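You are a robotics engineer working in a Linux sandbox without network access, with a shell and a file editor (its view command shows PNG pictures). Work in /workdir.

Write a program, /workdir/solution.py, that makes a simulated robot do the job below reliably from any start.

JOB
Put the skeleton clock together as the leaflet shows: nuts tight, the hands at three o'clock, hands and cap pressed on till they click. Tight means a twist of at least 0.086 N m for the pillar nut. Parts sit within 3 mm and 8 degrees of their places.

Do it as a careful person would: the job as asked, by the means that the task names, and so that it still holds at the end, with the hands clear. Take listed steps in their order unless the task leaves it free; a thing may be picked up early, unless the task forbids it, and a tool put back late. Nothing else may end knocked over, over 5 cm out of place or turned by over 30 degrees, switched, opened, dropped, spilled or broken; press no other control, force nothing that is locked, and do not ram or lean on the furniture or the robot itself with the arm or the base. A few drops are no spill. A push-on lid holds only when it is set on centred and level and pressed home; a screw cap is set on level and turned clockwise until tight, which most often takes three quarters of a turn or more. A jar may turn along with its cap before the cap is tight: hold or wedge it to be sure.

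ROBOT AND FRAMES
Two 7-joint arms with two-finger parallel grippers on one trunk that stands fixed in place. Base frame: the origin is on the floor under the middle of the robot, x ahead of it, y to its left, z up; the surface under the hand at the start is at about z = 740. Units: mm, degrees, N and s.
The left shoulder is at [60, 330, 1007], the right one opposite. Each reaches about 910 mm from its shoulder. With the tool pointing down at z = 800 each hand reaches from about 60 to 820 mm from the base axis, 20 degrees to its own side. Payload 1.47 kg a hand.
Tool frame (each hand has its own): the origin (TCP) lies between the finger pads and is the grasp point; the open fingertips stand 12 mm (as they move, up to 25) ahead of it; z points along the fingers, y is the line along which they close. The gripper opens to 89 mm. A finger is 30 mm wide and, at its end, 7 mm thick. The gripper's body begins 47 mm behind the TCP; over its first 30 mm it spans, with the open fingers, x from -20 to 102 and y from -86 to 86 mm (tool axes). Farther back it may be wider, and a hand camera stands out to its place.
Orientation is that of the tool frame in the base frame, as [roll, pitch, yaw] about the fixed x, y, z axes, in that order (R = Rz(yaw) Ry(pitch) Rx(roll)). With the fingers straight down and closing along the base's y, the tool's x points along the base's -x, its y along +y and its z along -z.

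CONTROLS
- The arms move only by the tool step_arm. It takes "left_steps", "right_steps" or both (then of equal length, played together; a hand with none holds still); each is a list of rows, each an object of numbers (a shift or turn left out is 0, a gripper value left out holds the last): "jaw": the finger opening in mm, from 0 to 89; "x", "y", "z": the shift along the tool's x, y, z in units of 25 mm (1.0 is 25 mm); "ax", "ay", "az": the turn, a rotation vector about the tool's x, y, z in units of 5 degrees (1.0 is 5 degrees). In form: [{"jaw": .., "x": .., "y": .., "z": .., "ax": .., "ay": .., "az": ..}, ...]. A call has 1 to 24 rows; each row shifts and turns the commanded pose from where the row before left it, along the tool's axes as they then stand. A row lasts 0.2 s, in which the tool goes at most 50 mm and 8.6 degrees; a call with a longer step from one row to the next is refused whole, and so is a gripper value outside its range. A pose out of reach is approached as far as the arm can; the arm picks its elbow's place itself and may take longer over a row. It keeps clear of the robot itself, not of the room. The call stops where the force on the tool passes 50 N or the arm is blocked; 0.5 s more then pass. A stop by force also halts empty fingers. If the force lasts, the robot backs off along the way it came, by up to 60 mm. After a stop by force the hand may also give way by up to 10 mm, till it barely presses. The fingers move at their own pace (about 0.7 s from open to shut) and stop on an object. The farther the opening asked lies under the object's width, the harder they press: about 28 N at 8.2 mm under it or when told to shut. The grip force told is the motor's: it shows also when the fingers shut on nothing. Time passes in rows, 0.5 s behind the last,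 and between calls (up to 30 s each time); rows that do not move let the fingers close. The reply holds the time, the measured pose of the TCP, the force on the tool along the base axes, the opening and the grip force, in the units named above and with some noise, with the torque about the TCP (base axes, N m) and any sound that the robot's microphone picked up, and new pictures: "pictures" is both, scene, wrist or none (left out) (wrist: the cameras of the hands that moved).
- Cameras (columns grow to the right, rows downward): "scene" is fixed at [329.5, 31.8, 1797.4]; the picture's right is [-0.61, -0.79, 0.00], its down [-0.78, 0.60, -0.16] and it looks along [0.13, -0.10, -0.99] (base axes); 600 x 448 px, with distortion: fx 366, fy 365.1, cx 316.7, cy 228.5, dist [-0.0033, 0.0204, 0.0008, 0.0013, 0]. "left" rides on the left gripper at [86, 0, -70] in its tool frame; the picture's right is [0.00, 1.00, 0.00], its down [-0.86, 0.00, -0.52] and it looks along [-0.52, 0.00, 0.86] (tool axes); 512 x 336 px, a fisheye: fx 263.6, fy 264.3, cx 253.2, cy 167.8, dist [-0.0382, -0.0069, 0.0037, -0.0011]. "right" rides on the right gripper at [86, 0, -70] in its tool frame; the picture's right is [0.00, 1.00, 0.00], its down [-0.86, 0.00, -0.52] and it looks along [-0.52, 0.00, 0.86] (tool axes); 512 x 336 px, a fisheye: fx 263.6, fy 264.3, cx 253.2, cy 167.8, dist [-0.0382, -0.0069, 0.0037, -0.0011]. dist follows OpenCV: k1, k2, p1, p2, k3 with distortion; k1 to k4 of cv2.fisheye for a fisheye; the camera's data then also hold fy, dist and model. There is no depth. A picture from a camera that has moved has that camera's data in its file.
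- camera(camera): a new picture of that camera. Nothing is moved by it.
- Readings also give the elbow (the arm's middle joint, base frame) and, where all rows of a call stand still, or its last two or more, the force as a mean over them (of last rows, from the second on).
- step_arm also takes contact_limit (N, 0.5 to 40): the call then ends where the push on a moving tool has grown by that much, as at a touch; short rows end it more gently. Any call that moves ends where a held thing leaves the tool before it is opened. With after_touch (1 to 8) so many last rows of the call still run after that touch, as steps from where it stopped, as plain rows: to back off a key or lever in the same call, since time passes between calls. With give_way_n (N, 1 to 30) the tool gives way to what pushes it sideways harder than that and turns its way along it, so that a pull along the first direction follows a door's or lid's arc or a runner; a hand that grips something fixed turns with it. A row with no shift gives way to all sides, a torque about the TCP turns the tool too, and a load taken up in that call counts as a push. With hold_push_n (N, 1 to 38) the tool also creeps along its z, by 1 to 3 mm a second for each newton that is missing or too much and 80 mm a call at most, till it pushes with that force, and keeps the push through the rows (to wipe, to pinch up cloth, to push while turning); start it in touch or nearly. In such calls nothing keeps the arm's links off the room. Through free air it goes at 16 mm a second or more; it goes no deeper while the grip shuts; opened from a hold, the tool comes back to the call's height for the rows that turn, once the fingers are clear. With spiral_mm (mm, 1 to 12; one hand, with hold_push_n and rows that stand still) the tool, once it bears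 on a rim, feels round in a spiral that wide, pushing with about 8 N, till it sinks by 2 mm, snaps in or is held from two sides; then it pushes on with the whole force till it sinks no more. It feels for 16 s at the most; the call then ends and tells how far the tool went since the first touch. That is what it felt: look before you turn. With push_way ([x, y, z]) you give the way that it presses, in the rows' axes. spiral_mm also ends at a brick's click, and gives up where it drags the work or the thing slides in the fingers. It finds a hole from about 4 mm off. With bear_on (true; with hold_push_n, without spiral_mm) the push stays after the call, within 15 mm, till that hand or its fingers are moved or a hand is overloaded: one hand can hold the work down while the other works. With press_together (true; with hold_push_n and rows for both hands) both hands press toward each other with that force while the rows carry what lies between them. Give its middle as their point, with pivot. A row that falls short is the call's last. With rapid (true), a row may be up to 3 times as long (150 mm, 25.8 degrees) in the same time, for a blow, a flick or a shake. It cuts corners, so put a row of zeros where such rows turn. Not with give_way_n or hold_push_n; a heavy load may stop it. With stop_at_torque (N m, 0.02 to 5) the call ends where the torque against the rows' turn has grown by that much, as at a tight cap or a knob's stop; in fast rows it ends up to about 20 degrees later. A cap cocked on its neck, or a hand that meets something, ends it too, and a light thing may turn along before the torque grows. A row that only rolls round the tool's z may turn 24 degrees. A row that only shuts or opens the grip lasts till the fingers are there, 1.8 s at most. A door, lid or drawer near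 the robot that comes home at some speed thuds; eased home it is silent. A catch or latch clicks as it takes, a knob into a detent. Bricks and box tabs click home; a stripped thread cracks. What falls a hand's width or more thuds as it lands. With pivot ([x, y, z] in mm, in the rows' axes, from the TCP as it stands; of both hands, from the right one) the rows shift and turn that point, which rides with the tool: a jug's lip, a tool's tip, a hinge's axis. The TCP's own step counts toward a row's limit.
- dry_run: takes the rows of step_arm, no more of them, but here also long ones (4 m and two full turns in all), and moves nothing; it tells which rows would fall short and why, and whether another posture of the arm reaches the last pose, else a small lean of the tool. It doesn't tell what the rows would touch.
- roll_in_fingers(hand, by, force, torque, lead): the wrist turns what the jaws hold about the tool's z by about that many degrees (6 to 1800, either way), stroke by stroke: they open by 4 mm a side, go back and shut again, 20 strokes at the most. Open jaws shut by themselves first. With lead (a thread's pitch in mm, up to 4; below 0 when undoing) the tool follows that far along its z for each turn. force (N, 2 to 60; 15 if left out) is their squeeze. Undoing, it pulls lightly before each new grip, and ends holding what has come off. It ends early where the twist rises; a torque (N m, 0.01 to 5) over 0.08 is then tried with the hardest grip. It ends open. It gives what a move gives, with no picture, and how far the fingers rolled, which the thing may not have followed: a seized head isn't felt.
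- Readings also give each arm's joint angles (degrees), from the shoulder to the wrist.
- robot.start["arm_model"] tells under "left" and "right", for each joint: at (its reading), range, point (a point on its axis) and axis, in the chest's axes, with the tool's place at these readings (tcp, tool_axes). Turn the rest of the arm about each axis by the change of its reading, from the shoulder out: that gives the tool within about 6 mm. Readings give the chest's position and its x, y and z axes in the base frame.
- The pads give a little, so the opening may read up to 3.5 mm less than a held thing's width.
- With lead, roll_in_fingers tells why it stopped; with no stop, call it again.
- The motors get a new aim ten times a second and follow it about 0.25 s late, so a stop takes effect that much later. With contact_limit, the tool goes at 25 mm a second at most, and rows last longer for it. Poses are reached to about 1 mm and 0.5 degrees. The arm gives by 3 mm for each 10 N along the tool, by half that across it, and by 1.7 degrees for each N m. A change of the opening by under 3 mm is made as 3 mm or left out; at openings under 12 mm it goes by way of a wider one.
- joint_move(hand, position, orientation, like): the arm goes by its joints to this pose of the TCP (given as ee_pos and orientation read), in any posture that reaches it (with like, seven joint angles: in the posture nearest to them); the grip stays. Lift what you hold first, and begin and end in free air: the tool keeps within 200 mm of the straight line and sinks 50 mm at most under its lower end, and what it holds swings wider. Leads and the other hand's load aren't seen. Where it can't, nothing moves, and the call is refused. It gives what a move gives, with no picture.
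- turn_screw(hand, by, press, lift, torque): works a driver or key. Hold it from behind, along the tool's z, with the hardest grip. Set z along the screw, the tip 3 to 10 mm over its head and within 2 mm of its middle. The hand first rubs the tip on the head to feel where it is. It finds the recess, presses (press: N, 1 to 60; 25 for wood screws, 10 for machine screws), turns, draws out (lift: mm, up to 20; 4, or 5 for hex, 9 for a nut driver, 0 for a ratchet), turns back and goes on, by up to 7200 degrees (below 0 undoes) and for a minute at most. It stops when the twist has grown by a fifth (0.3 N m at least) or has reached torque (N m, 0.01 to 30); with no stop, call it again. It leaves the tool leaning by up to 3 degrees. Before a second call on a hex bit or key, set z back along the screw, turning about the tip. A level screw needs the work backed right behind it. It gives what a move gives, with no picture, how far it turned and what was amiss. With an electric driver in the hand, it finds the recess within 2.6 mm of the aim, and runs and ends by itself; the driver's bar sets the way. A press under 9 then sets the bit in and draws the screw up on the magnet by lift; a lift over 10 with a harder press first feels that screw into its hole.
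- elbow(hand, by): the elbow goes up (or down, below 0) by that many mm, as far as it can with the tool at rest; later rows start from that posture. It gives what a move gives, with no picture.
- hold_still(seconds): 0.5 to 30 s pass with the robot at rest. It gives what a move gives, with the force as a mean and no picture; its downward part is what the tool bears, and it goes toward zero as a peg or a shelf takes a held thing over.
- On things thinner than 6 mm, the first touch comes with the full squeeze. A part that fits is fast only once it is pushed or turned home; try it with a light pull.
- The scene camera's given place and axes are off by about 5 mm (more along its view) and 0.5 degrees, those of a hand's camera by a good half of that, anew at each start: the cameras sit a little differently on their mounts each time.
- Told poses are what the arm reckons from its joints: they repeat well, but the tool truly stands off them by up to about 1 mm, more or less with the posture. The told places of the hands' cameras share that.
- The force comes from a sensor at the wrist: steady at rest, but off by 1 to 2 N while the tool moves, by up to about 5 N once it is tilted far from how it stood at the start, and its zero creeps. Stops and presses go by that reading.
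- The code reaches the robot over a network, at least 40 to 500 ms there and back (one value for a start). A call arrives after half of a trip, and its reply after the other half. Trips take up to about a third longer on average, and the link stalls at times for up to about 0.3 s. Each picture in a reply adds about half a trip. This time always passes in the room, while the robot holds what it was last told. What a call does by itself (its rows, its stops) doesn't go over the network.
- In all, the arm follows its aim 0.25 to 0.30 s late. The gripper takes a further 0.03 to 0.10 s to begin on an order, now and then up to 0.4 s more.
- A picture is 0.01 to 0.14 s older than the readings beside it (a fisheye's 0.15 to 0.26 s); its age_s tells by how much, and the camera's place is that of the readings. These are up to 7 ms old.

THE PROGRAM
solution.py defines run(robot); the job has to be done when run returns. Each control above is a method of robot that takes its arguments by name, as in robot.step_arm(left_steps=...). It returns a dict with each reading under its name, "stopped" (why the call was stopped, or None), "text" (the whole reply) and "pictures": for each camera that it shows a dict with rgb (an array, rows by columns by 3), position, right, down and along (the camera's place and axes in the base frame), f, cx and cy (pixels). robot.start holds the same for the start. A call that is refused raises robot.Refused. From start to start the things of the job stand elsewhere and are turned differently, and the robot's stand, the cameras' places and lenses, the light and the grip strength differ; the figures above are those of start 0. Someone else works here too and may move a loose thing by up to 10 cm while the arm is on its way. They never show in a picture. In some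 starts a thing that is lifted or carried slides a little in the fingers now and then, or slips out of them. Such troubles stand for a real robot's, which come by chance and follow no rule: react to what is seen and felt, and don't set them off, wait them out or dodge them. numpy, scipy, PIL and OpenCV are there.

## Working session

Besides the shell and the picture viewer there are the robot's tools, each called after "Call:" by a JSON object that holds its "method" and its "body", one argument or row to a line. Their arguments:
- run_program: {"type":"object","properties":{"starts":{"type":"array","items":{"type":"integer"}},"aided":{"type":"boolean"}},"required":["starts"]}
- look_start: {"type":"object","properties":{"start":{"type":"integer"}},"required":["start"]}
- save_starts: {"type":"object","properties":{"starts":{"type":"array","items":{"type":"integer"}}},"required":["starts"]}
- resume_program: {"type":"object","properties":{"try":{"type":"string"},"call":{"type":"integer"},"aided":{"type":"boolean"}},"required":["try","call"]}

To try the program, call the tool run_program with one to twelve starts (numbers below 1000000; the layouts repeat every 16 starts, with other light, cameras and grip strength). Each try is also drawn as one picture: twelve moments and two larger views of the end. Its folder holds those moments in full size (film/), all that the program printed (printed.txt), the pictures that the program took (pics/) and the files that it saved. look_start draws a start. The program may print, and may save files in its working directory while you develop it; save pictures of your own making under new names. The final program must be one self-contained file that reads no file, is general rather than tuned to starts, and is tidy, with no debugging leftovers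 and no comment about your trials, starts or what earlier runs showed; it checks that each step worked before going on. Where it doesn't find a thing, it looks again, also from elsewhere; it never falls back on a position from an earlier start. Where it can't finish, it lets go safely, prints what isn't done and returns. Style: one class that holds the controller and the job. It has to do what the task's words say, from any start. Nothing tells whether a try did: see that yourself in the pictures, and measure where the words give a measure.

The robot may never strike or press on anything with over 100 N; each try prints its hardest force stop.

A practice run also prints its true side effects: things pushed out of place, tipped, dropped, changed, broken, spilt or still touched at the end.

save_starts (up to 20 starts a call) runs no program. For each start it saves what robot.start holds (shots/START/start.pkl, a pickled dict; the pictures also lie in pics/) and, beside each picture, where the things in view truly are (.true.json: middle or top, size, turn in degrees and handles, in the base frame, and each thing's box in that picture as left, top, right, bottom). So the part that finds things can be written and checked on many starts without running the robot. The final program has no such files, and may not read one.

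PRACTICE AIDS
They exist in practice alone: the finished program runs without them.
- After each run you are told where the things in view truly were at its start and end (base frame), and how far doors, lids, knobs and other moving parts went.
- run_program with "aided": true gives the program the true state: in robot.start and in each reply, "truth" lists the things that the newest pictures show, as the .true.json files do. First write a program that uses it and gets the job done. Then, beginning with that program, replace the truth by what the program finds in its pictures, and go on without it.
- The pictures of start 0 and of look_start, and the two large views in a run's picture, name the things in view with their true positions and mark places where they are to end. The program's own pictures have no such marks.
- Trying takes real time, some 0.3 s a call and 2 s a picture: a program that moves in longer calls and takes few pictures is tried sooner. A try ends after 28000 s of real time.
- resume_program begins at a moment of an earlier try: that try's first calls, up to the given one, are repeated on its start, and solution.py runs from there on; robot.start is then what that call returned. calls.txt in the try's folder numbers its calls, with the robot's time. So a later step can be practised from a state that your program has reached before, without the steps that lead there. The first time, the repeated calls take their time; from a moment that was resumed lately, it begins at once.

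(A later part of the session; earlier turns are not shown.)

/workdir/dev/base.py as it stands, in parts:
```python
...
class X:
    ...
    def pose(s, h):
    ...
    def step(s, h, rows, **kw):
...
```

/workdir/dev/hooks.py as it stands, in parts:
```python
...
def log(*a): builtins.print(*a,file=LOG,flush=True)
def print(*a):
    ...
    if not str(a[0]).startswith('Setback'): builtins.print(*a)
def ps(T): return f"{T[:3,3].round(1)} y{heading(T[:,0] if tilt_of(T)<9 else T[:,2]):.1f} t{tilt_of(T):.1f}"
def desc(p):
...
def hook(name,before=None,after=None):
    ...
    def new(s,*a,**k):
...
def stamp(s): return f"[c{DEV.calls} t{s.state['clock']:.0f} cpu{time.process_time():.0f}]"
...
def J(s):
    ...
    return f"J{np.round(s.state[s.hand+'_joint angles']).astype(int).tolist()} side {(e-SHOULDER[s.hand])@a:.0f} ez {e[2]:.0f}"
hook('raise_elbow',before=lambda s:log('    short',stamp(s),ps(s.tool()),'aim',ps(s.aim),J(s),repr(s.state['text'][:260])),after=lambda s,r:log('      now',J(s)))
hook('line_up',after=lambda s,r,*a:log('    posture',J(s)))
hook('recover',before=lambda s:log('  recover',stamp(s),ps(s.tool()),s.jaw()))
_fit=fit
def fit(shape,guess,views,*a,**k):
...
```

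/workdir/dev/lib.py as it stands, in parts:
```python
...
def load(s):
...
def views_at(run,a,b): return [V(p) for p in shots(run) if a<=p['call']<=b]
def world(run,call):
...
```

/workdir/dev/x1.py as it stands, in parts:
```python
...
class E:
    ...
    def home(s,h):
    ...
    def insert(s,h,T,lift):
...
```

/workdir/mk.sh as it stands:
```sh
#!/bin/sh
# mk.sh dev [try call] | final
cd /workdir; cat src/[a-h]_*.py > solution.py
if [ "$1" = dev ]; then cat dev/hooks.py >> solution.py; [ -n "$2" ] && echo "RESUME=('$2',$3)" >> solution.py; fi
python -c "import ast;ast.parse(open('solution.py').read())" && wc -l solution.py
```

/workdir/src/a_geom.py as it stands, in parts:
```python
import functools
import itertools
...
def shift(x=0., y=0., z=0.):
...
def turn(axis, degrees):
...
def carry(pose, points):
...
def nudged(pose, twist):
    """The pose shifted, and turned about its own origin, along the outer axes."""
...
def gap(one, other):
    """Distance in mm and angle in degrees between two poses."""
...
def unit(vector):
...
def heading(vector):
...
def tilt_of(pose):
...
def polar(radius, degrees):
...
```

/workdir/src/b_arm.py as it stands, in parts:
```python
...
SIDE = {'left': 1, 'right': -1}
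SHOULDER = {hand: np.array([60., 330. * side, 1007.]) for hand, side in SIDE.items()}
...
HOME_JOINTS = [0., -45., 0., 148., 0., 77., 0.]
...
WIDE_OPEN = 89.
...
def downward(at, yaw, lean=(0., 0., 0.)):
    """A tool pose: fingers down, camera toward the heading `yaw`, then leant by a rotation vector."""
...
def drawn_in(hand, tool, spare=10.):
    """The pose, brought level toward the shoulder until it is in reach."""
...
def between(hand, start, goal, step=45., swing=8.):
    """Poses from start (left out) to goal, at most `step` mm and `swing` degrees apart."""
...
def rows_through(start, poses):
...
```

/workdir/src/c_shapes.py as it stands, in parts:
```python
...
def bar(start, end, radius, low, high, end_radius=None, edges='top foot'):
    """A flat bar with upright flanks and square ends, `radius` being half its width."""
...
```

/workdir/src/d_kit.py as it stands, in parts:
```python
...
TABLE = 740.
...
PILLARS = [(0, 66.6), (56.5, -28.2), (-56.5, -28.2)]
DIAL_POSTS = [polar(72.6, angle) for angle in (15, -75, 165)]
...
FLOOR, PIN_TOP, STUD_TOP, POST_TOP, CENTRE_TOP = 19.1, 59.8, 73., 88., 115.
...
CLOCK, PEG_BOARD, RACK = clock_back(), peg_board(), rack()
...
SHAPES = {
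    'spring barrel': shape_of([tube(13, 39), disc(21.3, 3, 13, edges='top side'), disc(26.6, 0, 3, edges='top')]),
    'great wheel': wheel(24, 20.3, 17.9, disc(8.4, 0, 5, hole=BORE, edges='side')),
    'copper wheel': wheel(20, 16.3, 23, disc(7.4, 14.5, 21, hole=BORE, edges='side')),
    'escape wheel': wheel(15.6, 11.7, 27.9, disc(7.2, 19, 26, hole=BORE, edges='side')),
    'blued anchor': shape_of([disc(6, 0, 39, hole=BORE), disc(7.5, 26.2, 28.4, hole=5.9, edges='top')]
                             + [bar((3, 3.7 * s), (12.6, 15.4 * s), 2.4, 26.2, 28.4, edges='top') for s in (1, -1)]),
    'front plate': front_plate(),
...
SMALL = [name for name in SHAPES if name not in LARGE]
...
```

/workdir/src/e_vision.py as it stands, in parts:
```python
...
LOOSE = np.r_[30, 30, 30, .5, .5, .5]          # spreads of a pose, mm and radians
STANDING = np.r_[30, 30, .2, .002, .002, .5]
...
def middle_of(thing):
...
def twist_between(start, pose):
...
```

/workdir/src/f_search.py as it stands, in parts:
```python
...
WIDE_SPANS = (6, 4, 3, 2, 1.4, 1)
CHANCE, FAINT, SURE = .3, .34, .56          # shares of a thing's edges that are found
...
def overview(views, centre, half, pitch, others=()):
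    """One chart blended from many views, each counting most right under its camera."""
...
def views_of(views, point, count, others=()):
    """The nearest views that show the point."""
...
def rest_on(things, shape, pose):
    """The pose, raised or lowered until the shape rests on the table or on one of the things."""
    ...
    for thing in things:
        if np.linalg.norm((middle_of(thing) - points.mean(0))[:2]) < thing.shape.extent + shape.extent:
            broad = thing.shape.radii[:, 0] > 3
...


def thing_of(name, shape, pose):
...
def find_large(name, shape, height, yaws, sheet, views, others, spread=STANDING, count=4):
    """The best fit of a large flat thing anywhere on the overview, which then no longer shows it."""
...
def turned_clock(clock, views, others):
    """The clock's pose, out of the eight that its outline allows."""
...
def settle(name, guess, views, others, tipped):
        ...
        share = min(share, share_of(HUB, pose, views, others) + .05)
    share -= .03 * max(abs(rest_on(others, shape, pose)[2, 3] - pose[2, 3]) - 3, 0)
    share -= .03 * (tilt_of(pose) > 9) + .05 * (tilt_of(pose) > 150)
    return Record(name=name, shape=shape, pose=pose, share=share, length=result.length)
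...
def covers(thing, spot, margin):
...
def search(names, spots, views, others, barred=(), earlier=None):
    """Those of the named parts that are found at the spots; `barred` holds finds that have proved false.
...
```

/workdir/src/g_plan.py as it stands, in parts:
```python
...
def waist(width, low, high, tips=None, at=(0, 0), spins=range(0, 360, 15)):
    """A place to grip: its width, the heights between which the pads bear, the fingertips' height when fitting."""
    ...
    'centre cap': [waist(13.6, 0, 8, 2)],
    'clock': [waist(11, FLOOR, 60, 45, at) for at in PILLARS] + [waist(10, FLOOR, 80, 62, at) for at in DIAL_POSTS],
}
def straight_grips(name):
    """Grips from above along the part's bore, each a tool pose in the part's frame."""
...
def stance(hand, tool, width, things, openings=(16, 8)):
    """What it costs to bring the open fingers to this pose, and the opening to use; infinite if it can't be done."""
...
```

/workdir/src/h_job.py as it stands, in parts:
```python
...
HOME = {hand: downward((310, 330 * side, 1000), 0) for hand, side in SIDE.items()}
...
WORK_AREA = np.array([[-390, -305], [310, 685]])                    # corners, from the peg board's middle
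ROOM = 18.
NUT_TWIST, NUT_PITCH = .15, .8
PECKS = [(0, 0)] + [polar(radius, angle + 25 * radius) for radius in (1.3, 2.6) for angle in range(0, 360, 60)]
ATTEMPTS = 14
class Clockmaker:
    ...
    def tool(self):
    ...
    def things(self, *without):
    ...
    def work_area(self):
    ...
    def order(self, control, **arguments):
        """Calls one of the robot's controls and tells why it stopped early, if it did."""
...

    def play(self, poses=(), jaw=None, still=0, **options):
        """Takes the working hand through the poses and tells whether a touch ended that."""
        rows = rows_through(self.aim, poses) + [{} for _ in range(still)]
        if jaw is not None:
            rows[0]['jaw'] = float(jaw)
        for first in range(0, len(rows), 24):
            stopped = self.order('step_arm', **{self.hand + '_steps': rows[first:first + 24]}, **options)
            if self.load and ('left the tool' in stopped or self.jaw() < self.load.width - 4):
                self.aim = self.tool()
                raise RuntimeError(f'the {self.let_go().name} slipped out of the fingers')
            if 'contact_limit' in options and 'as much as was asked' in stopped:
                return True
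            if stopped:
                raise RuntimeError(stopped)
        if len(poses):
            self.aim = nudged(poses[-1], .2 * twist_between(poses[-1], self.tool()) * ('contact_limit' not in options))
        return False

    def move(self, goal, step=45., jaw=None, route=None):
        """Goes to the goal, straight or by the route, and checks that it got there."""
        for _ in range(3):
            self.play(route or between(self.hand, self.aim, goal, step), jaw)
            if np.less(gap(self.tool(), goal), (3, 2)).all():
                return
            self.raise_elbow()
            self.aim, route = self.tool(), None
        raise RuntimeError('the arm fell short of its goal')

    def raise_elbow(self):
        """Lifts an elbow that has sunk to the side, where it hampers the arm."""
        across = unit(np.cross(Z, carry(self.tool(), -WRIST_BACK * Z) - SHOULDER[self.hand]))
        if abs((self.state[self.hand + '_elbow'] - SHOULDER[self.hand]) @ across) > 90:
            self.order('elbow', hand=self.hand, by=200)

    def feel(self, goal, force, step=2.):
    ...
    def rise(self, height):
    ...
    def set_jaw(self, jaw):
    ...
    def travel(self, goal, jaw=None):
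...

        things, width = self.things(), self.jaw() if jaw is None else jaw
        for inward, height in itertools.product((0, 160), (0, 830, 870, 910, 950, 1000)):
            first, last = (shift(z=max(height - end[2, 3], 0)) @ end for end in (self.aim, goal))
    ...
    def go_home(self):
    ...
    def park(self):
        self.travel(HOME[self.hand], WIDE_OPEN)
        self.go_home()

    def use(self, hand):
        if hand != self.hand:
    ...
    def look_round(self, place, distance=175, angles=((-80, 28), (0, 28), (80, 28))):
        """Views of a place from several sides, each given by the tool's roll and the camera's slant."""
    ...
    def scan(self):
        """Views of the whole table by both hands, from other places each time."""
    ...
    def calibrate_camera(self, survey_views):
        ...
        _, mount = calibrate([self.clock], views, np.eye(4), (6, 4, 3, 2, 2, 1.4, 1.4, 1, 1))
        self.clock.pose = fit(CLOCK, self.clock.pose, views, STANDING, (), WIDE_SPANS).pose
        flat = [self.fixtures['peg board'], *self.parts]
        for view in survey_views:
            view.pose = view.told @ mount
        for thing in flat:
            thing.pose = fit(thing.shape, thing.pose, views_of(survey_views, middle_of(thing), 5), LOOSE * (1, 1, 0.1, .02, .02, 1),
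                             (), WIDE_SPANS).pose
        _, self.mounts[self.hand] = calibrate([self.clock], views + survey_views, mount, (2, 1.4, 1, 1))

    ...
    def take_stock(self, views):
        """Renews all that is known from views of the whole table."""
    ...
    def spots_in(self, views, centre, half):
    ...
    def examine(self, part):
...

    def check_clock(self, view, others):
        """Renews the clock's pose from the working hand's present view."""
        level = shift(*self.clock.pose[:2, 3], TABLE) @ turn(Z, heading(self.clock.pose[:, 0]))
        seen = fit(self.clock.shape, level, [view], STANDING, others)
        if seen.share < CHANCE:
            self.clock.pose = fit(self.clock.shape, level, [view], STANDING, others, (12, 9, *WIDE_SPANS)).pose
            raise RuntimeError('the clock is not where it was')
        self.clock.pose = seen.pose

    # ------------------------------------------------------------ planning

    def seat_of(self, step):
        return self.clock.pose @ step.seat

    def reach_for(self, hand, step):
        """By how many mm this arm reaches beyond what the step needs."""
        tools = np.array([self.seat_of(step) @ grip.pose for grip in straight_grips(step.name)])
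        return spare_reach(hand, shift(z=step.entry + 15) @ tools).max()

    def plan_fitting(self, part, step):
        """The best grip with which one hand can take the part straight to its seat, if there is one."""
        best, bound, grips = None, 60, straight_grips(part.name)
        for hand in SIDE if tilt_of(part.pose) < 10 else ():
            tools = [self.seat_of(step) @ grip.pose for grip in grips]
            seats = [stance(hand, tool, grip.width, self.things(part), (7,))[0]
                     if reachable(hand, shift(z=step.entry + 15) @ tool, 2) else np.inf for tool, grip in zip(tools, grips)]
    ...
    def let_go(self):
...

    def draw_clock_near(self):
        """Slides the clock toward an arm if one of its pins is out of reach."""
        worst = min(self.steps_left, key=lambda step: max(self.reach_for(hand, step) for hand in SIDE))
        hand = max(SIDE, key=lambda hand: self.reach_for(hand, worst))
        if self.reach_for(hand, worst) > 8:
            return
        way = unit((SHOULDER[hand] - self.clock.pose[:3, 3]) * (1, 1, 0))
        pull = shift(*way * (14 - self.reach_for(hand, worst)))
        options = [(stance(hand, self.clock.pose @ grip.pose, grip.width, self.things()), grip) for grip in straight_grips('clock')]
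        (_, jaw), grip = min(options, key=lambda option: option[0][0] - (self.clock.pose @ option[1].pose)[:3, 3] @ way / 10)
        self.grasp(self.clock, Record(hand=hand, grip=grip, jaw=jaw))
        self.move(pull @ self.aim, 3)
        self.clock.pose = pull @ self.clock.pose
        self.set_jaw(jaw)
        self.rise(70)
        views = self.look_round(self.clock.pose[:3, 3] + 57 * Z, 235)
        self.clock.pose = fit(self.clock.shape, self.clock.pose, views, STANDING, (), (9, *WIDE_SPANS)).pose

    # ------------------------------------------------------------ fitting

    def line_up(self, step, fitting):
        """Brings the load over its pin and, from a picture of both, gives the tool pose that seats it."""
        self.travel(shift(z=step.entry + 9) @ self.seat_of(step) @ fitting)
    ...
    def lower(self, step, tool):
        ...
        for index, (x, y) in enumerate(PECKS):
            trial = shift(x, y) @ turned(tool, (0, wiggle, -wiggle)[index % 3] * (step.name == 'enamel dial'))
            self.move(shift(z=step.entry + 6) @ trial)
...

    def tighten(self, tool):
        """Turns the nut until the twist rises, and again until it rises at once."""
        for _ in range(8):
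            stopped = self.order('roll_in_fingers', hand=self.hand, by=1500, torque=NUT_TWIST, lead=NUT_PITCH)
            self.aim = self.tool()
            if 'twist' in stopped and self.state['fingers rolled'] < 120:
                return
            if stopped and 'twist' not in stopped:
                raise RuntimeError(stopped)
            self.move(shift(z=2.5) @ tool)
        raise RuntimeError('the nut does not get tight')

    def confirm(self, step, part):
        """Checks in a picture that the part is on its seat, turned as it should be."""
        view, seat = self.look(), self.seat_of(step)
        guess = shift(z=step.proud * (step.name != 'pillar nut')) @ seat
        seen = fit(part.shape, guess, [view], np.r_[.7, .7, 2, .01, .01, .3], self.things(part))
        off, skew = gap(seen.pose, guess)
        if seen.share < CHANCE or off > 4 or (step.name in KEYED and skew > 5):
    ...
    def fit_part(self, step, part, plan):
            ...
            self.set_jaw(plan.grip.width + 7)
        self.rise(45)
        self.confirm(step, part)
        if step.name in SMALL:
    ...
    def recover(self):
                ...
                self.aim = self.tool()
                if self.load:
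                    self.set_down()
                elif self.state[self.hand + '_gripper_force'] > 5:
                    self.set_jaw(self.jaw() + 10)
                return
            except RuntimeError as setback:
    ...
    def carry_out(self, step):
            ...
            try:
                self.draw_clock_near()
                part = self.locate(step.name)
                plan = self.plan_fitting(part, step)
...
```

```bash
cd /workdir; cut -c1-700 runs/014_start2/log.txt
```

```text
at 10.0 [560.5, -112.7, 774.1] [-180.0, 0.3, -39.9] J[29, 54, 19, 70, -18, 59, 10] side 39 ez 1138 ["left joints allow a turn about the tool's z of: [200.0, -90.0]"]
grip 11.0 [560.5, -112.4, 773.7] [-180.0, 0.3, -39.9] J[29, 54, 19, 70, -18, 59, 10] side 39 ez 1138 ["left joints allow a turn about the tool's z of: [200.0, -90.0]"]
    rolled 1080.0 7 [ 559.9 -112.5  774.6] y-6.9 t179.6 [-0.06, 0.08, 0.0]
rolled 70.9 [559.9, -112.5, 774.6] [179.8, 0.3, 139.4] J[18, 59, 39, 70, -37, 62, -161] side 79 ez 1123 ['fingers rolled: 1080.0', 'strokes: 7']
still 71.7 [559.8, -112.5, 774.6] [179.8, 0.3, 139.4] J[18, 59, 39, 70, -37, 62, -161] side 79 ez 1123 ["left joints allow a turn about the tool's z of: [20.0, -190.0]"]
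23
back 77.0 [559.8, -113.3, 777.5] [179.9, 0.1, -39.6] J[37, 52, 7, 71, -7, 57, 5] side 15 ez 1145 ["left joints allow a turn about the tool's z of: [200.0, -20.0]"]
still 77.7 [559.6, -113.1, 777.0] [179.9, 0.1, -39.8] J[37, 52, 7, 71, -7, 57, 5] side 15 ez 1145 ["left joints allow a turn about the tool's z of: [200.0, -20.0]"]
    rolled 700.0 5 [ 559.8 -112.9  777.2] y148.6 t179.5 [-0.02, 0.02, 0.0]
rolled 117.1 [559.8, -112.9, 777.2] [179.9, -0.5, 159.9] J[20, 58, 35, 69, -33, 63, -143] side 70 ez 1126 ['fingers rolled: 700.0', 'strokes: 5']
still 117.9 [559.8, -112.9, 777.2] [179.9, -0.5, 159.9] J[20, 58, 35, 69, -33, 63, -143] side 70 ez 1126 ["left joints allow a turn about the tool's z of: [40.0, -190.0]"]
21
back 122.7 [560.8, -112.5, 777.9] [179.8, 0.0, -40.0] J[37, 52, 6, 71, -6, 57, 4] side 13 ez 1146 ["left joints allow a turn about the tool's z of: [200.0, -20.0]"]
still 123.5 [560.2, -113.2, 777.7] [179.8, 0.0, -40.2] J[37, 52, 7, 71, -6, 57, 4] side 14 ez 1146 ["left joints allow a turn about the tool's z of: [200.0, -20.0]"]
```

```bash
cd /workdir; for s in 2 3 10 11 14; do echo "--- $s"; awk '/== pillar nut/{f=1} f' runs/013_start$s/log.txt | grep -v "short\|now J\|posture\|== \|examine\|recover" | awk '/fell short/{exit} {print}' | cut -c1-140; done
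```

```text
--- 2
   -> left pillar nut [ 468.6 -253.3  740.1] y-0.0 t0.0 s0.80 (err [-0.  1. -0.] y-19.0 t0) [c345 t640 cpu55] J[32, 58, 39, 65, -34, 61, -66
  grasp pillar nut left w 20 jaw 36 tilt 0 roll -5 cost 0.0
    grasp c347 [-0.3  0.1 -0. ] [0.  0.  0.1] s0.86 L180
   held 19.6 [-0.3 -0.1 -0.9] [ 0.2 -0.1  0.4]
    line_up c354 [-0.2  0.5 -0.1] [ 0.1  1.4 -0. ] s0.70 L196
    check_clock c354 [-0.7  0.   0.3] [ 0.1 -0.  -0.1] s0.51 L1567
    slide to 3.0: 7.7 [-0.  -0.2] [-0.2 -0.2  0.4]
    slide to 3.0: 8.5 [ 0.1 -0.4] [0.  0.  0.6]
    slide to 3.0: 8.5 [0.6 0. ] [ 0.3 -0.1  0.8]
    slide to 3.0: 4.3 [ 0.  -0.9] [ 0.  -0.6  0.4]
    slide to -1.5: 4.3 [ 0.  -0.9] [ 0.  -0.9  0.7]
    rolled 1100.0 7 [660.1  98.7 833.2] y-59.0 t179.0 [0.06, 0.05, -0.01]
!! Stopped: the pillar nut could not be fitted. Not fitted: pillar nut, pillar nut, pillar nut, small wheel, hour wheel, enamel dial, hour h
end [c464 t821 cpu57]
--- 3
   -> left pillar nut [ 588.5 -146.2  747.6] y0.1 t0.0 s0.80 (err [1. 1. 0.] y-103.0 t0) [c285 t522 cpu46] J[13, 62, 52, 64, -45, 66, -62] s
  grasp pillar nut left w 20 jaw 36 tilt 0 roll -3 cost 0.0
    grasp c287 [-0.  -0.1 -0. ] [-0.  0.  0.] s0.84 L140
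   held 19.2 [-0.1  0.3 -0.2] [-0.6  0.6  0.2]
    line_up c294 [-0.2  0.3 -0. ] [ 0.2  0.6 -0. ] s0.75 L199
    check_clock c294 [-0.5 -0.1  0.1] [0.1 0.  0.1] s0.59 L1697
    slide to 3.0: 4.1 [-0.6  0. ] [-1.1 -0.1 -0.1]
    slide to -1.5: 4.1 [-0.8  0. ] [-3.2  1.   0.9]
    rolled 1100.0 7 [684.3  46.4 832.3] y-86.5 t179.1 [-0.09, -0.16, 0.01]
    stop [c303 t682 cpu47] the twist at the wrist rose to the torque asked for [-0.9  0.5 -0.3]
    rolled 1040.0 8 [684.1  45.  830.1] y93.3 t179.6 [-0.08, -0.15, 0.0]
    stop [c305 t697 cpu47] the twist at the wrist rose to the torque asked for [-0.9  0.7 -0.8]
    rolled 1.0 2 [684.4  46.5 832.9] y42.5 t179.9 [-0.09, -0.15, 0.01]
    confirm c307 [0.3 0.4 0.2] [-0.1  0.2  0.5] s0.77 L186
    slide to -3.5: 1.0 [0.1 0. ] [-0.8  0.5  0.1]
  DONE pillar nut [684.6  46.4 804. ] y-91.8 t0.1 s0.80 (err [1. 0. 1.] y-70.0 t0) [c316 t710 cpu47]
   -> right pillar nut [ 678.1 -230.7  747.8] y-10.2 t0.0 s0.77 (err [0. 0. 0.] y39.0 t0) [c324 t725 cpu47] J[-20, 45, 38, 85, -27, 60, -65]
  grasp pillar nut right w 20 jaw 36 tilt 0 roll -4 cost 0.0
    grasp c326 [0.4 0.1 0. ] [ 0.   0.  -0.2] s0.83 L152
   held 19.2 [ 0.4 -0.4 -0.5] [ 0.3 -0.3  0.2]
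    line_up c333 [-0.4  0.  -0.2] [-0.7  0.6 -0. ] s0.72 L193
    check_clock c333 [ 0.2  0.2 -0.3] [-0.1  0.1  0.3] s0.48 L3546
    slide to 3.0: 4.9 [-0.3  0.2] [-1.3 -1.   4. ]
    slide to -1.5: 4.9 [-0.3  0.2] [-4.2 -3.3 10.3]
    rolled 1110.0 7 [588.1  -7.9 832.7] y126.6 t179.3 [0.0, 0.02, 0.0]
!! Stopped: the pillar nut could not be fitted. Not fitted: pillar nut, pillar nut, small wheel, hour wheel, enamel dial, hour hand, minute 
end [c431 t889 cpu48]
--- 10
   -> left pillar nut [ 489.5 -117.   739.6] y42.2 t0.0 s0.85 (err [-0. -1. -1.] y168.0 t0) [c331 t712 cpu59] J[9, 49, 49, 87, -37, 61, -60]
  grasp pillar nut left w 20 jaw 36 tilt 0 roll -2 cost 0.0
    grasp c333 [ 0.4 -0.1 -0. ] [ 0.  0. -0.] s0.82 L176
   held 19.3 [-0.8 -0.2 -0.7] [-1.1  0.4  0.1]
    line_up c340 [-0.9 -0.6  0. ] [-0.1  0.7  0. ] s0.78 L188
    check_clock c340 [-0.7  0.2 -0.1] [ 0.1 -0.1 -0.1] s0.53 L1504
    slide to 3.0: 4.3 [-0.1 -0.1] [-1.   0.7 -0.4]
    slide to -1.5: 4.3 [-0.3 -0.2] [-0.8  0.8  0. ]
    rolled 1100.0 7 [688.6 161.9 831.8] y-8.2 t178.8 [-0.08, -0.14, -0.01]
!! Stopped: the pillar nut could not be fitted. Not fitted: pillar nut, pillar nut, pillar nut, small wheel, hour wheel, enamel dial, hour h
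end [c438 t905 cpu60]
--- 11
   -> left pillar nut [ 458.7 -219.9  739.9] y148.3 t0.0 s0.80 (err [-1. -1. -1.] y-61.0 t0) [c282 t606 cpu49] J[33, 56, 34, 64, -27, 67, -6
  grasp pillar nut left w 20 jaw 36 tilt 0 roll 7 cost 0.0
    grasp c284 [ 0.1  0.  -0. ] [0.  0.  0.1] s0.76 L184
   held 19.1 [ 0.9 -0.2 -0.7] [-0.1 -0.1  0.1]
    line_up c291 [-1.  -0.4  0.2] [ 0.   1.1 -0. ] s0.73 L183
    check_clock c291 [0.3 0.3 0.2] [ 0.  -0.1 -0.1] s0.48 L1507
    slide to 3.0: 7.4 [-0.8  0.1] [-0.4 -0.5  0. ]
    slide to 3.0: 8.7 [ 0.2 -0.5] [-0.5 -0.2  0.5]
    slide to 3.0: 8.6 [0.9 0.2] [-0.4 -0.6  0.4]
    slide to 3.0: 4.3 [-0.6 -0.5] [ 0.2 -1.1  0.2]
    slide to -1.5: 4.2 [-0.5 -0.6] [ 0.  -0.5  0.4]
    rolled 1100.0 7 [655.4  99.5 834.6] y-32.2 t179.5 [0.05, 0.0, -0.02]
    stop [c312 t793 cpu50] the twist at the wrist rose to the torque asked for [-0.2 -0.6 -0.2]
    rolled 1062.0 8 [655.6  99.6 832.5] y38.0 t179.0 [0.07, -0.02, -0.01]
    stop [c314 t808 cpu50] the twist at the wrist rose to the torque asked for [-0.4 -0.6 -0.1]
    rolled 1.0 2 [657.1  99.6 832.8] y66.1 t179.5 [0.07, -0.04, -0.02]
    confirm c316 [0.1 0.6 0.4] [ 0. -0.  0.] s0.75 L187
    slide to -3.5: -0.0 [ 0.5 -0.1] [ 0.1 -0.7  0.2]
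  DONE pillar nut [656.3  99.  804.3] y-90.1 t0.1 s0.80 (err [ 0. -2.  1.] y-25.0 t0) [c323 t824 cpu50]
   -> left pillar nut [546.8 -51.3 748.2] y159.0 t0.0 s0.72 (err [-1. -1.  1.] y90.0 t0) [c330 t839 cpu51] J[15, 40, 29, 88, -18, 56, -70] s
  grasp pillar nut left w 20 jaw 36 tilt 0 roll 2 cost 0.0
    grasp c332 [ 0.1 -0.  -0. ] [-0.  -0.   0.2] s0.70 L142
   held 19.1 [-0.3  1.  -0.9] [0.2 0.  0.1]
    line_up c339 [-0.   0.2 -0.1] [ 0.6 -0.1 -0. ] s0.72 L189
    check_clock c339 [-0.6  0.3  0.1] [0.1 0.2 0.5] s0.59 L1970
    slide to 3.0: 5.0 [-0.3  0.3] [-1.9  0.9  3.8]
    slide to -1.5: 5.0 [-0.3  0.3] [-0.4  0.   0.8]
    rolled 1010.0 7 [561.3  43.  835.3] y-11.4 t179.0 [0.1, -0.01, -0.02]
!! Stopped: the pillar nut could not be fitted. Not fitted: pillar nut, pillar nut, small wheel, hour wheel, enamel dial, hour hand, minute 
end [c439 t1037 cpu52]
--- 14
   -> left pillar nut [ 436.5 -295.8  739.7] y-126.9 t0.0 s0.79 (err [ 0.  0. -1.] y-41.0 t0) [c287 t555 cpu47] J[46, 59, 23, 56, -18, 62, -
  grasp pillar nut left w 20.0 jaw 36.0 tilt 12 roll -2 cost 3.1
    grasp c289 [ 0.  -0.1 -0. ] [ 0. -0. -0.] s0.77 L174
   held 19.6 [ 0.3  0.4 -1.2] [-0.6 -0.8 -0.1]
  place [ 390.  -254.8  740. ] y-126.1 t0.1 tool tilt 12 roll 1
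   -> left pillar nut [ 389.9 -254.7  739.8] y0.0 t0.0 s0.78 (err [ 1.  0. -1.] y-40.0 t0) [c304 t588 cpu48] J[35, 57, 43, 68, -34, 68, -65]
  grasp pillar nut left w 20 jaw 36 tilt 0 roll 1 cost 0.0
    grasp c306 [-0.2 -0.1 -0. ] [ 0.   0.  -0.1] s0.80 L181
   held 19.6 [ 0.   0.4 -0.2] [ 0.2 -0.9  0.6]
    line_up c313 [-0.6 -0.   0. ] [ 0.2  0.9 -0. ] s0.72 L185
    check_clock c313 [-0.5  0.4  0.1] [ 0.1 -0.   0.1] s0.53 L1512
    slide to 3.0: 4.4 [-0.3  0.1] [-1.7  0.1  3.3]
    slide to -1.5: 4.4 [-0.3  0.1] [-5.1  1.8  9. ]
    rolled 1100.0 7 [663.4  55.7 832.8] y-57.2 t179.3 [0.11, -0.01, 0.0]
    stop [c321 t758 cpu48] the twist at the wrist rose to the torque asked for [-0.1 -0.6 -0.2]
    rolled 1049.0 9 [664.2  54.8 830.3] y115.0 t179.8 [0.09, -0.02, 0.0]
    stop [c323 t771 cpu48] the twist at the wrist rose to the torque asked for [-0.2 -0.4 -0.7]
    rolled 1.0 2 [664.7  55.2 833.8] y176.5 t179.9 [0.07, -0.05, 0.0]
    confirm c325 [ 0.6 -0.2 -0. ] [0.  0.2 0.4] s0.83 L133
    slide to -3.5: 0.5 [ 0.2 -0.1] [-0.3  0.2  0.4]
  DONE pillar nut [664.2  55.3 804.1] y-93.0 t0.1 s0.78 (err [0. 0. 1.] y11.0 t0) [c332 t783 cpu48]
   -> left pillar nut [548.3 -99.8 747.8] y-52.6 t0.0 s0.76 (err [0. 0. 0.] y90.0 t0) [c339 t797 cpu49] J[22, 46, 27, 78, -19, 60, -71] side
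  grasp pillar nut left w 20 jaw 36 tilt 0 roll 4 cost 0.0
    grasp c341 [ 0.4 -0.3 -0. ] [0. 0. 0.] s0.77 L136
   held 19.2 [ 0.1  0.7 -1. ] [-0.3 -0.5  0. ]
    line_up c348 [-0.2  0.3  0. ] [ 0.7 -0.3 -0. ] s0.65 L181
    check_clock c348 [ 0.6 -0.3  0.2] [0.  0.2 0.1] s0.56 L1960
    slide to 3.0: 4.5 [-0.2 -0.2] [-1.9  1.1  3.3]
    slide to -1.5: 4.5 [-0.1 -0.3] [-4.6  3.1 10.1]
    rolled 1010.0 7 [568.1   3.6 832.4] y35.5 t179.3 [0.06, -0.03, 0.0]
!! Stopped: the pillar nut could not be fitted. Not fitted: pillar nut, pillar nut, small wheel, hour wheel, enamel dial, hour hand, minute 
end [c448 t973 cpu51]
```

```bash
cd /workdir; cat > dev/ed.py <<'E'
def sub(f,a,b):
    f=f if '/' in f else __import__('glob').glob(f'/workdir/src/{f}_*.py')[0]
    s=open(f).read(); assert s.count(a)==1,(f,a,s.count(a)); open(f,'w').write(s.replace(a,b))
def method(name,new,f='/workdir/src/h_job.py',ind='    '):
    import re
    s=open(f).read();m=re.search(rf'^{ind}def {name}\(.*?(?=^{ind}def |^{ind}# ---|^def |^@|\Z)',s,re.S|re.M);assert m,name
    tail='\n' if ind else '\n\n'
    open(f,'w').write(s[:m.start()]+(new.strip('\n')+'\n'+tail if new.strip() else '')+s[m.end():])
def func(f,name,new): method(name,new,__import__('glob').glob(f'/workdir/src/{f}_*.py')[0],'')
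E
python - <<'E'
import sys;sys.path.insert(0,'dev')
from ed import *
method('play','''
    def play(self, poses=(), jaw=None, still=0, **options):
        """Takes the working hand through the poses and tells whether a touch ended that."""
        for first in range(0, max(len(poses), 1), 24):
            rows = rows_through(self.aim, poses[first:first + 24]) + [{} for _ in range(still)]
            if jaw is not None:
                rows[0]['jaw'] = float(jaw)
            self.aim = [self.aim, *poses[first:first + 24]][-1]
            stopped = self.order('step_arm', **{self.hand + '_steps': rows}, **options)
            if self.load and ('left the tool' in stopped or self.jaw() < self.load.width - 4):
                raise RuntimeError(f'the {self.let_go().name} slipped out of the fingers')
            if 'contact_limit' in options and 'as much as was asked' in stopped:
                return True
            if stopped:
                raise RuntimeError(stopped)
            if np.greater(gap(self.tool(), self.aim), (12, 6)).any():
                self.aim = self.tool()
                raise RuntimeError('the arm fell short of its goal')
        return False
''')
method('move','''
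    def move(self, goal, step=45., jaw=None, route=None):
        """Goes to the goal, straight or by the route, and checks that it got there."""
        def arrived():
            return np.less(gap(self.tool(), goal), (2.5, 2)).all()

        for _ in range(3):
            self.play(route or between(self.hand, self.aim, goal, step), jaw)
            if not arrived():
                self.play(still=1)
            if arrived():
                self.aim = nudged(goal, .2 * twist_between(goal, self.tool()))
                return
            self.aim, route = self.tool(), None
        raise RuntimeError('the arm fell short of its goal')
''')
method('raise_elbow','''
    def joints(self):
        return self.state[self.hand + '_joint angles']

    def move_by_joints(self, goal, like):
        angles = Rotation.from_matrix(goal[:3, :3]).as_euler('xyz', degrees=True)
        self.order('joint_move', hand=self.hand, position=goal[:3, 3].tolist(), orientation=angles.tolist(), like=like)
        self.aim = self.tool()

    def relax(self):
        """Takes an arm whose elbow has sunk or whose wrist has wound up back to its plain posture at home."""
        _, _, upper_arm, _, forearm, wrist, roll = self.joints()
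        if max(abs(upper_arm), abs(forearm)) > 75 or wrist < 0 or abs(roll) > 165:
            heights = np.arange(self.aim[2, 3], CLEAR_HEIGHT, 20) + 20 - self.aim[2, 3]
            with contextlib.suppress(RuntimeError):
                self.play([drawn_in(self.hand, shift(z=height) @ self.aim, 25) for height in heights], still=1)
            self.move_by_joints(HOME[self.hand], HOME_JOINTS)
''')
method('go_home','')
sub('h',"        self.go_home()\n\n    def use","        self.move_by_joints(HOME[self.hand], HOME_JOINTS)\n\n    def use")
sub('h',"            self.go_home()\n","            self.move_by_joints(HOME[self.hand], HOME_JOINTS)\n")
sub('h',"        things, width = self.things(), self.jaw() if jaw is None else jaw\n","        if not self.load:\n            self.relax()\n        things, width = self.things(), self.jaw() if jaw is None else jaw\n")
sub('h',"ROOM = 18.\n","ROOM, CLEAR_HEIGHT = 18., 940.\n")
sub('a',"import functools","import contextlib\nimport functools")
sub('h',"PECKS = [(0, 0)] + [polar(radius, angle + 25 * radius) for radius in (1.3, 2.6) for angle in range(0, 360, 60)]",
 "PECKS = [(0, 0)] + [polar(radius, angle) for radius in (1.2, 2.3) for angle in (180, 0, 120, 300, 240, 60)]")
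sub('h',"trial = shift(x, y) @ turned(tool, (0, wiggle, -wiggle)[index % 3] * (step.name == 'enamel dial'))","trial = turned(tool, (0, wiggle, -wiggle)[index % 3] * (step.name == 'enamel dial')) @ shift(x, y)")
method('tighten','''
    def tighten(self, tool):
        """Turns the nut until the twist rises, and again until it rises at once; then unwinds the wrist."""
        try:
            for _ in range(8):
                stopped = self.order('roll_in_fingers', hand=self.hand, by=1500, torque=NUT_TWIST, lead=NUT_PITCH)
                self.aim = self.tool()
                if 'twist' in stopped and self.state['fingers rolled'] < 120:
                    return
                if stopped and 'twist' not in stopped:
                    raise RuntimeError(stopped)
                self.play([downward(tool[:3, 3] + 2 * Z, heading(self.aim[:, 0]))])
            raise RuntimeError('the nut does not get tight')
        finally:
            wound = SIDE[self.hand] * self.joints()[6]
            self.play([shift(z=height) @ self.aim for height in (8, 20)])
            self.play([self.aim @ turn(Z, -wound * share) for share in np.arange(1, 10) / 9])
''')
sub('h',"        self.rise(45)\n        self.confirm(step, part)","        self.move(drawn_in(self.hand, shift(z=45) @ tool, 3), 12)\n        self.confirm(step, part)")
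sub('h',"                    self.set_jaw(self.jaw() + 10)\n                return","                    self.set_jaw(self.jaw() + 10)\n                return")
sub('h',"                if self.load:\n                    self.set_down()","                if self.load:\n                    self.relax()\n                    self.set_down()")
# clock
method('check_clock','''
    def check_clock(self, view, others):
        """Renews the clock's pose from the working hand's present view."""
        level = shift(*self.clock.pose[:2, 3], TABLE) @ turn(Z, heading(self.clock.pose[:, 0]))
        seen = fit(self.clock.shape, level, [view], STANDING, others)
        self.clock.share = seen.share
        if seen.share < CHANCE:
            raise RuntimeError('the clock is not where it was')
        self.clock.pose = seen.pose

    def find_clock(self):
        """Finds the clock anew, near where it stood or else anywhere on the table."""
        for attempt in range(3):
            centre = self.clock.pose[:3, 3]
            views = sum(self.scan().values(), []) if attempt else self.look_round(centre + 40 * Z, 260)
            sheet = overview(views, centre + 14 * Z, (260, 260), 3.5)
            found = find_large('clock', CLOCK, TABLE, range(0, 45, 5), sheet, views, ())
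            self.clock.pose = turned_clock(thing_of('clock', self.clock.shape, found.pose), views, ())
            views = self.look_round(self.clock.pose[:3, 3] + 57 * Z, 235)
            seen = fit(self.clock.shape, self.clock.pose, views, STANDING, (), WIDE_SPANS)
            self.clock.pose, self.clock.share = seen.pose, seen.share
            if seen.share > CHANCE:
                return
        raise LookupError('the clock is nowhere to be seen')
''')
method('draw_clock_near','''
    def draw_clock_near(self):
        """Slides the clock toward an arm if one of its pins is out of reach, pulling in line with its middle."""
        worst = min(self.steps_left, key=lambda step: max(self.reach_for(hand, step) for hand in SIDE))
        hand = max(SIDE, key=lambda hand: self.reach_for(hand, worst))
        if self.reach_for(hand, worst) > 4:
            return
        way = unit((SHOULDER[hand] - self.seat_of(worst)[:3, 3]) * (1, 1, 0))
        pull, options = shift(*way * (10 - self.reach_for(hand, worst))), []
        for grip in straight_grips('clock'):
            cost, jaw = stance(hand, self.clock.pose @ grip.pose, grip.width, self.things())
            lever = self.clock.pose[:3, :3] @ grip.pose[:3, 3]
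            options.append(Record(hand=hand, grip=grip, jaw=jaw, cost=cost + abs(np.cross(lever, way)[2]) / 8))
        plan = min(options, key=lambda option: option.cost)
        self.clock.share = 0.
        self.grasp(self.clock, plan)
        self.move(pull @ self.aim, 3)
        self.clock.pose = pull @ self.clock.pose
        self.set_jaw(plan.jaw)
        self.rise(80)
        self.find_clock()
''')
sub('g',"    'clock': [waist(11, FLOOR, 60, 45, at) for at in PILLARS] + [waist(10, FLOOR, 80, 62, at) for at in DIAL_POSTS],",
"    'clock': [waist(4.6, FLOOR, CENTRE_TOP, 62)] + [waist(11, FLOOR, 60, 45, at) for at in PILLARS]\n             + [waist(10, FLOOR, 80, 62, at) for at in DIAL_POSTS],")
sub('h',"                self.draw_clock_near()\n","                if self.clock.share < CHANCE:\n                    self.find_clock()\n                self.draw_clock_near()\n")
sub('h',"        self.clock.pose = fit(CLOCK, self.clock.pose, views, STANDING, (), WIDE_SPANS).pose\n","        seen = fit(CLOCK, self.clock.pose, views, STANDING, (), WIDE_SPANS)\n        self.clock.pose, self.clock.share = seen.pose, seen.share\n")
sub('h','''        flat = [self.fixtures['peg board'], *self.parts]
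        for view in survey_views:
            view.pose = view.told @ mount
        for thing in flat:
            thing.pose = fit(thing.shape, thing.pose, views_of(survey_views, middle_of(thing), 5), LOOSE * (1, 1, 0.1, .02, .02, 1),
                             (), WIDE_SPANS).pose
''','')
sub('f',"        if np.linalg.norm((middle_of(thing) - points.mean(0))[:2]) < thing.shape.extent + shape.extent:",
"        apart = np.linalg.norm((middle_of(thing) - points.mean(0))[:2])\n        if tilt_of(thing.pose) < 12 and apart < thing.shape.extent + shape.extent:")
sub('f',"    share -= .03 * max(abs(rest_on(others, shape, pose)[2, 3] - pose[2, 3]) - 3, 0)\n",
"    below = [other for other in others if other.pose[2, 3] < carry(pose, shape.cloud)[:, 2].min() + 4]\n    share -= .03 * max(abs(rest_on(below, shape, pose)[2, 3] - pose[2, 3]) - 3, 0)\n")
sub('d',"[bar((3, 3.7 * s), (12.6, 15.4 * s), 2.4, 26.2, 28.4, edges='top') for s in (1, -1)]),","[bar(polar(4.8, way), polar(19.9, way), 2.4, 26.2, 28.4, edges='top') for way in (47, -55)]),")
method('locate','''
    def hunt(self, name):
        """Searches the whole table for a part, then looks closely at the places that nothing accounts for."""
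        views, (low, high) = sum(self.scan().values(), []), self.work_area()
        self.take_stock(views)
        spots = self.spots_in(views, (low + high) / 2, (high - low) / 2) if name in SMALL else []
        spots = [spot for spot in spots if not any(covers(part, spot, 9) for part in self.parts)]
        for _ in range(5):
            if spots and not any(part.name == name for part in self.parts):
                self.examine(thing_of(name, SHAPES[name], shift(*spots[0][:2], TABLE)))
                spots = [spot for spot in spots if np.linalg.norm(spot - spots[0]) > 60]

    def locate(self, name):
        """A part of this name, freshly seen from close by; the table is searched again if it is lost."""
        for _ in range(10):
            known = [part for part in self.parts if part.name == name]
            if known:
                part = self.examine(min(known, key=lambda part: tilt_of(part.pose) + part.pose[0, 3] / 20))
                if part:
                    return part
            else:
                if self.surveys % 2 == 0:
                    self.barred = []
                self.hunt(name)
        raise LookupError(f'the {name} is nowhere to be seen')
''')
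sub('/workdir/dev/hooks.py',"hook('raise_elbow',before=lambda s:log('    short',stamp(s),ps(s.tool()),'aim',ps(s.aim),J(s),repr(s.state['text'][:260])),after=lambda s,r:log('      now',J(s)))",
"hook('move_by_joints',before=lambda s,g,l:log('    joints',sys._getframe(2).f_code.co_name,stamp(s),J(s)))\nhook('find_clock',after=lambda s,r:log('  clock',ps(s.clock.pose),round(s.clock.share,2),stamp(s)))")
sub('/workdir/dev/hooks.py',"ps(s.tool()),s.jaw()))","ps(s.tool()),s.jaw(),J(s),[l for l in s.state['text'].split('\\n') if not l.startswith(('left_','right_','chest','clock','truth'))]))")
sub('/workdir/dev/hooks.py',"tilt_of(T)<9 else","not 9<tilt_of(T)<171 else")
sub('/workdir/dev/hooks.py',"hook('line_up',after=lambda s,r,*a:log('    posture',J(s)))\n","")
E
grep -n "'press'\|def press" -A3 src/h_job.py | head; ./mk.sh dev; cd dev; export OMP_NUM_THREADS=1 OPENBLAS_NUM_THREADS=1; python q3.py | tail -6
```

```text
553:    def press(self, step, tool):
554-        """Feels the top of a small part with the fingertips, on both sides of its pin; presses a push fit till it clicks."""
555-        jaw = 0 if step.name == 'centre cap' else 7.5
556-        top = self.seat_of(step)[2, 3] + SHAPES[step.name].high.max() + tip_at(jaw)
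1721 solution.py
[545.  -90.4 746.7] y-136.0 t72.1 0.46 950
[544.4 -88.3 751.4] y-132.5 t81.3 0.35 965
[544.4 -91.2 745.3] y-135.8 t66.3 0.42 914
[548.8 -96.8 746.6] y-149.7 t72.4 0.33 973
[ 548.4 -125.9  754.9] y132.7 t91.2 0.25 1025
[542.8 -91.5 753.3] y-0.3 t68.3 0.02 970
```

```bash
cd /workdir; python - <<'E'
import sys;sys.path.insert(0,'dev')
from ed import *
method('recover','''
    def recover(self):
        """Leaves the working hand empty and in free air."""
        for _ in range(3):
            try:
                self.aim = self.tool()
                if not self.load and self.state[self.hand + '_gripper_force'] > 5:
                    self.set_jaw(min(self.jaw() + 10, WIDE_OPEN))
                self.relax()
                if self.load:
                    self.set_down()
                return
            except RuntimeError as setback:
                print('Setback:', setback)
''')
E
./mk.sh dev
```

```text
1721 solution.py
```

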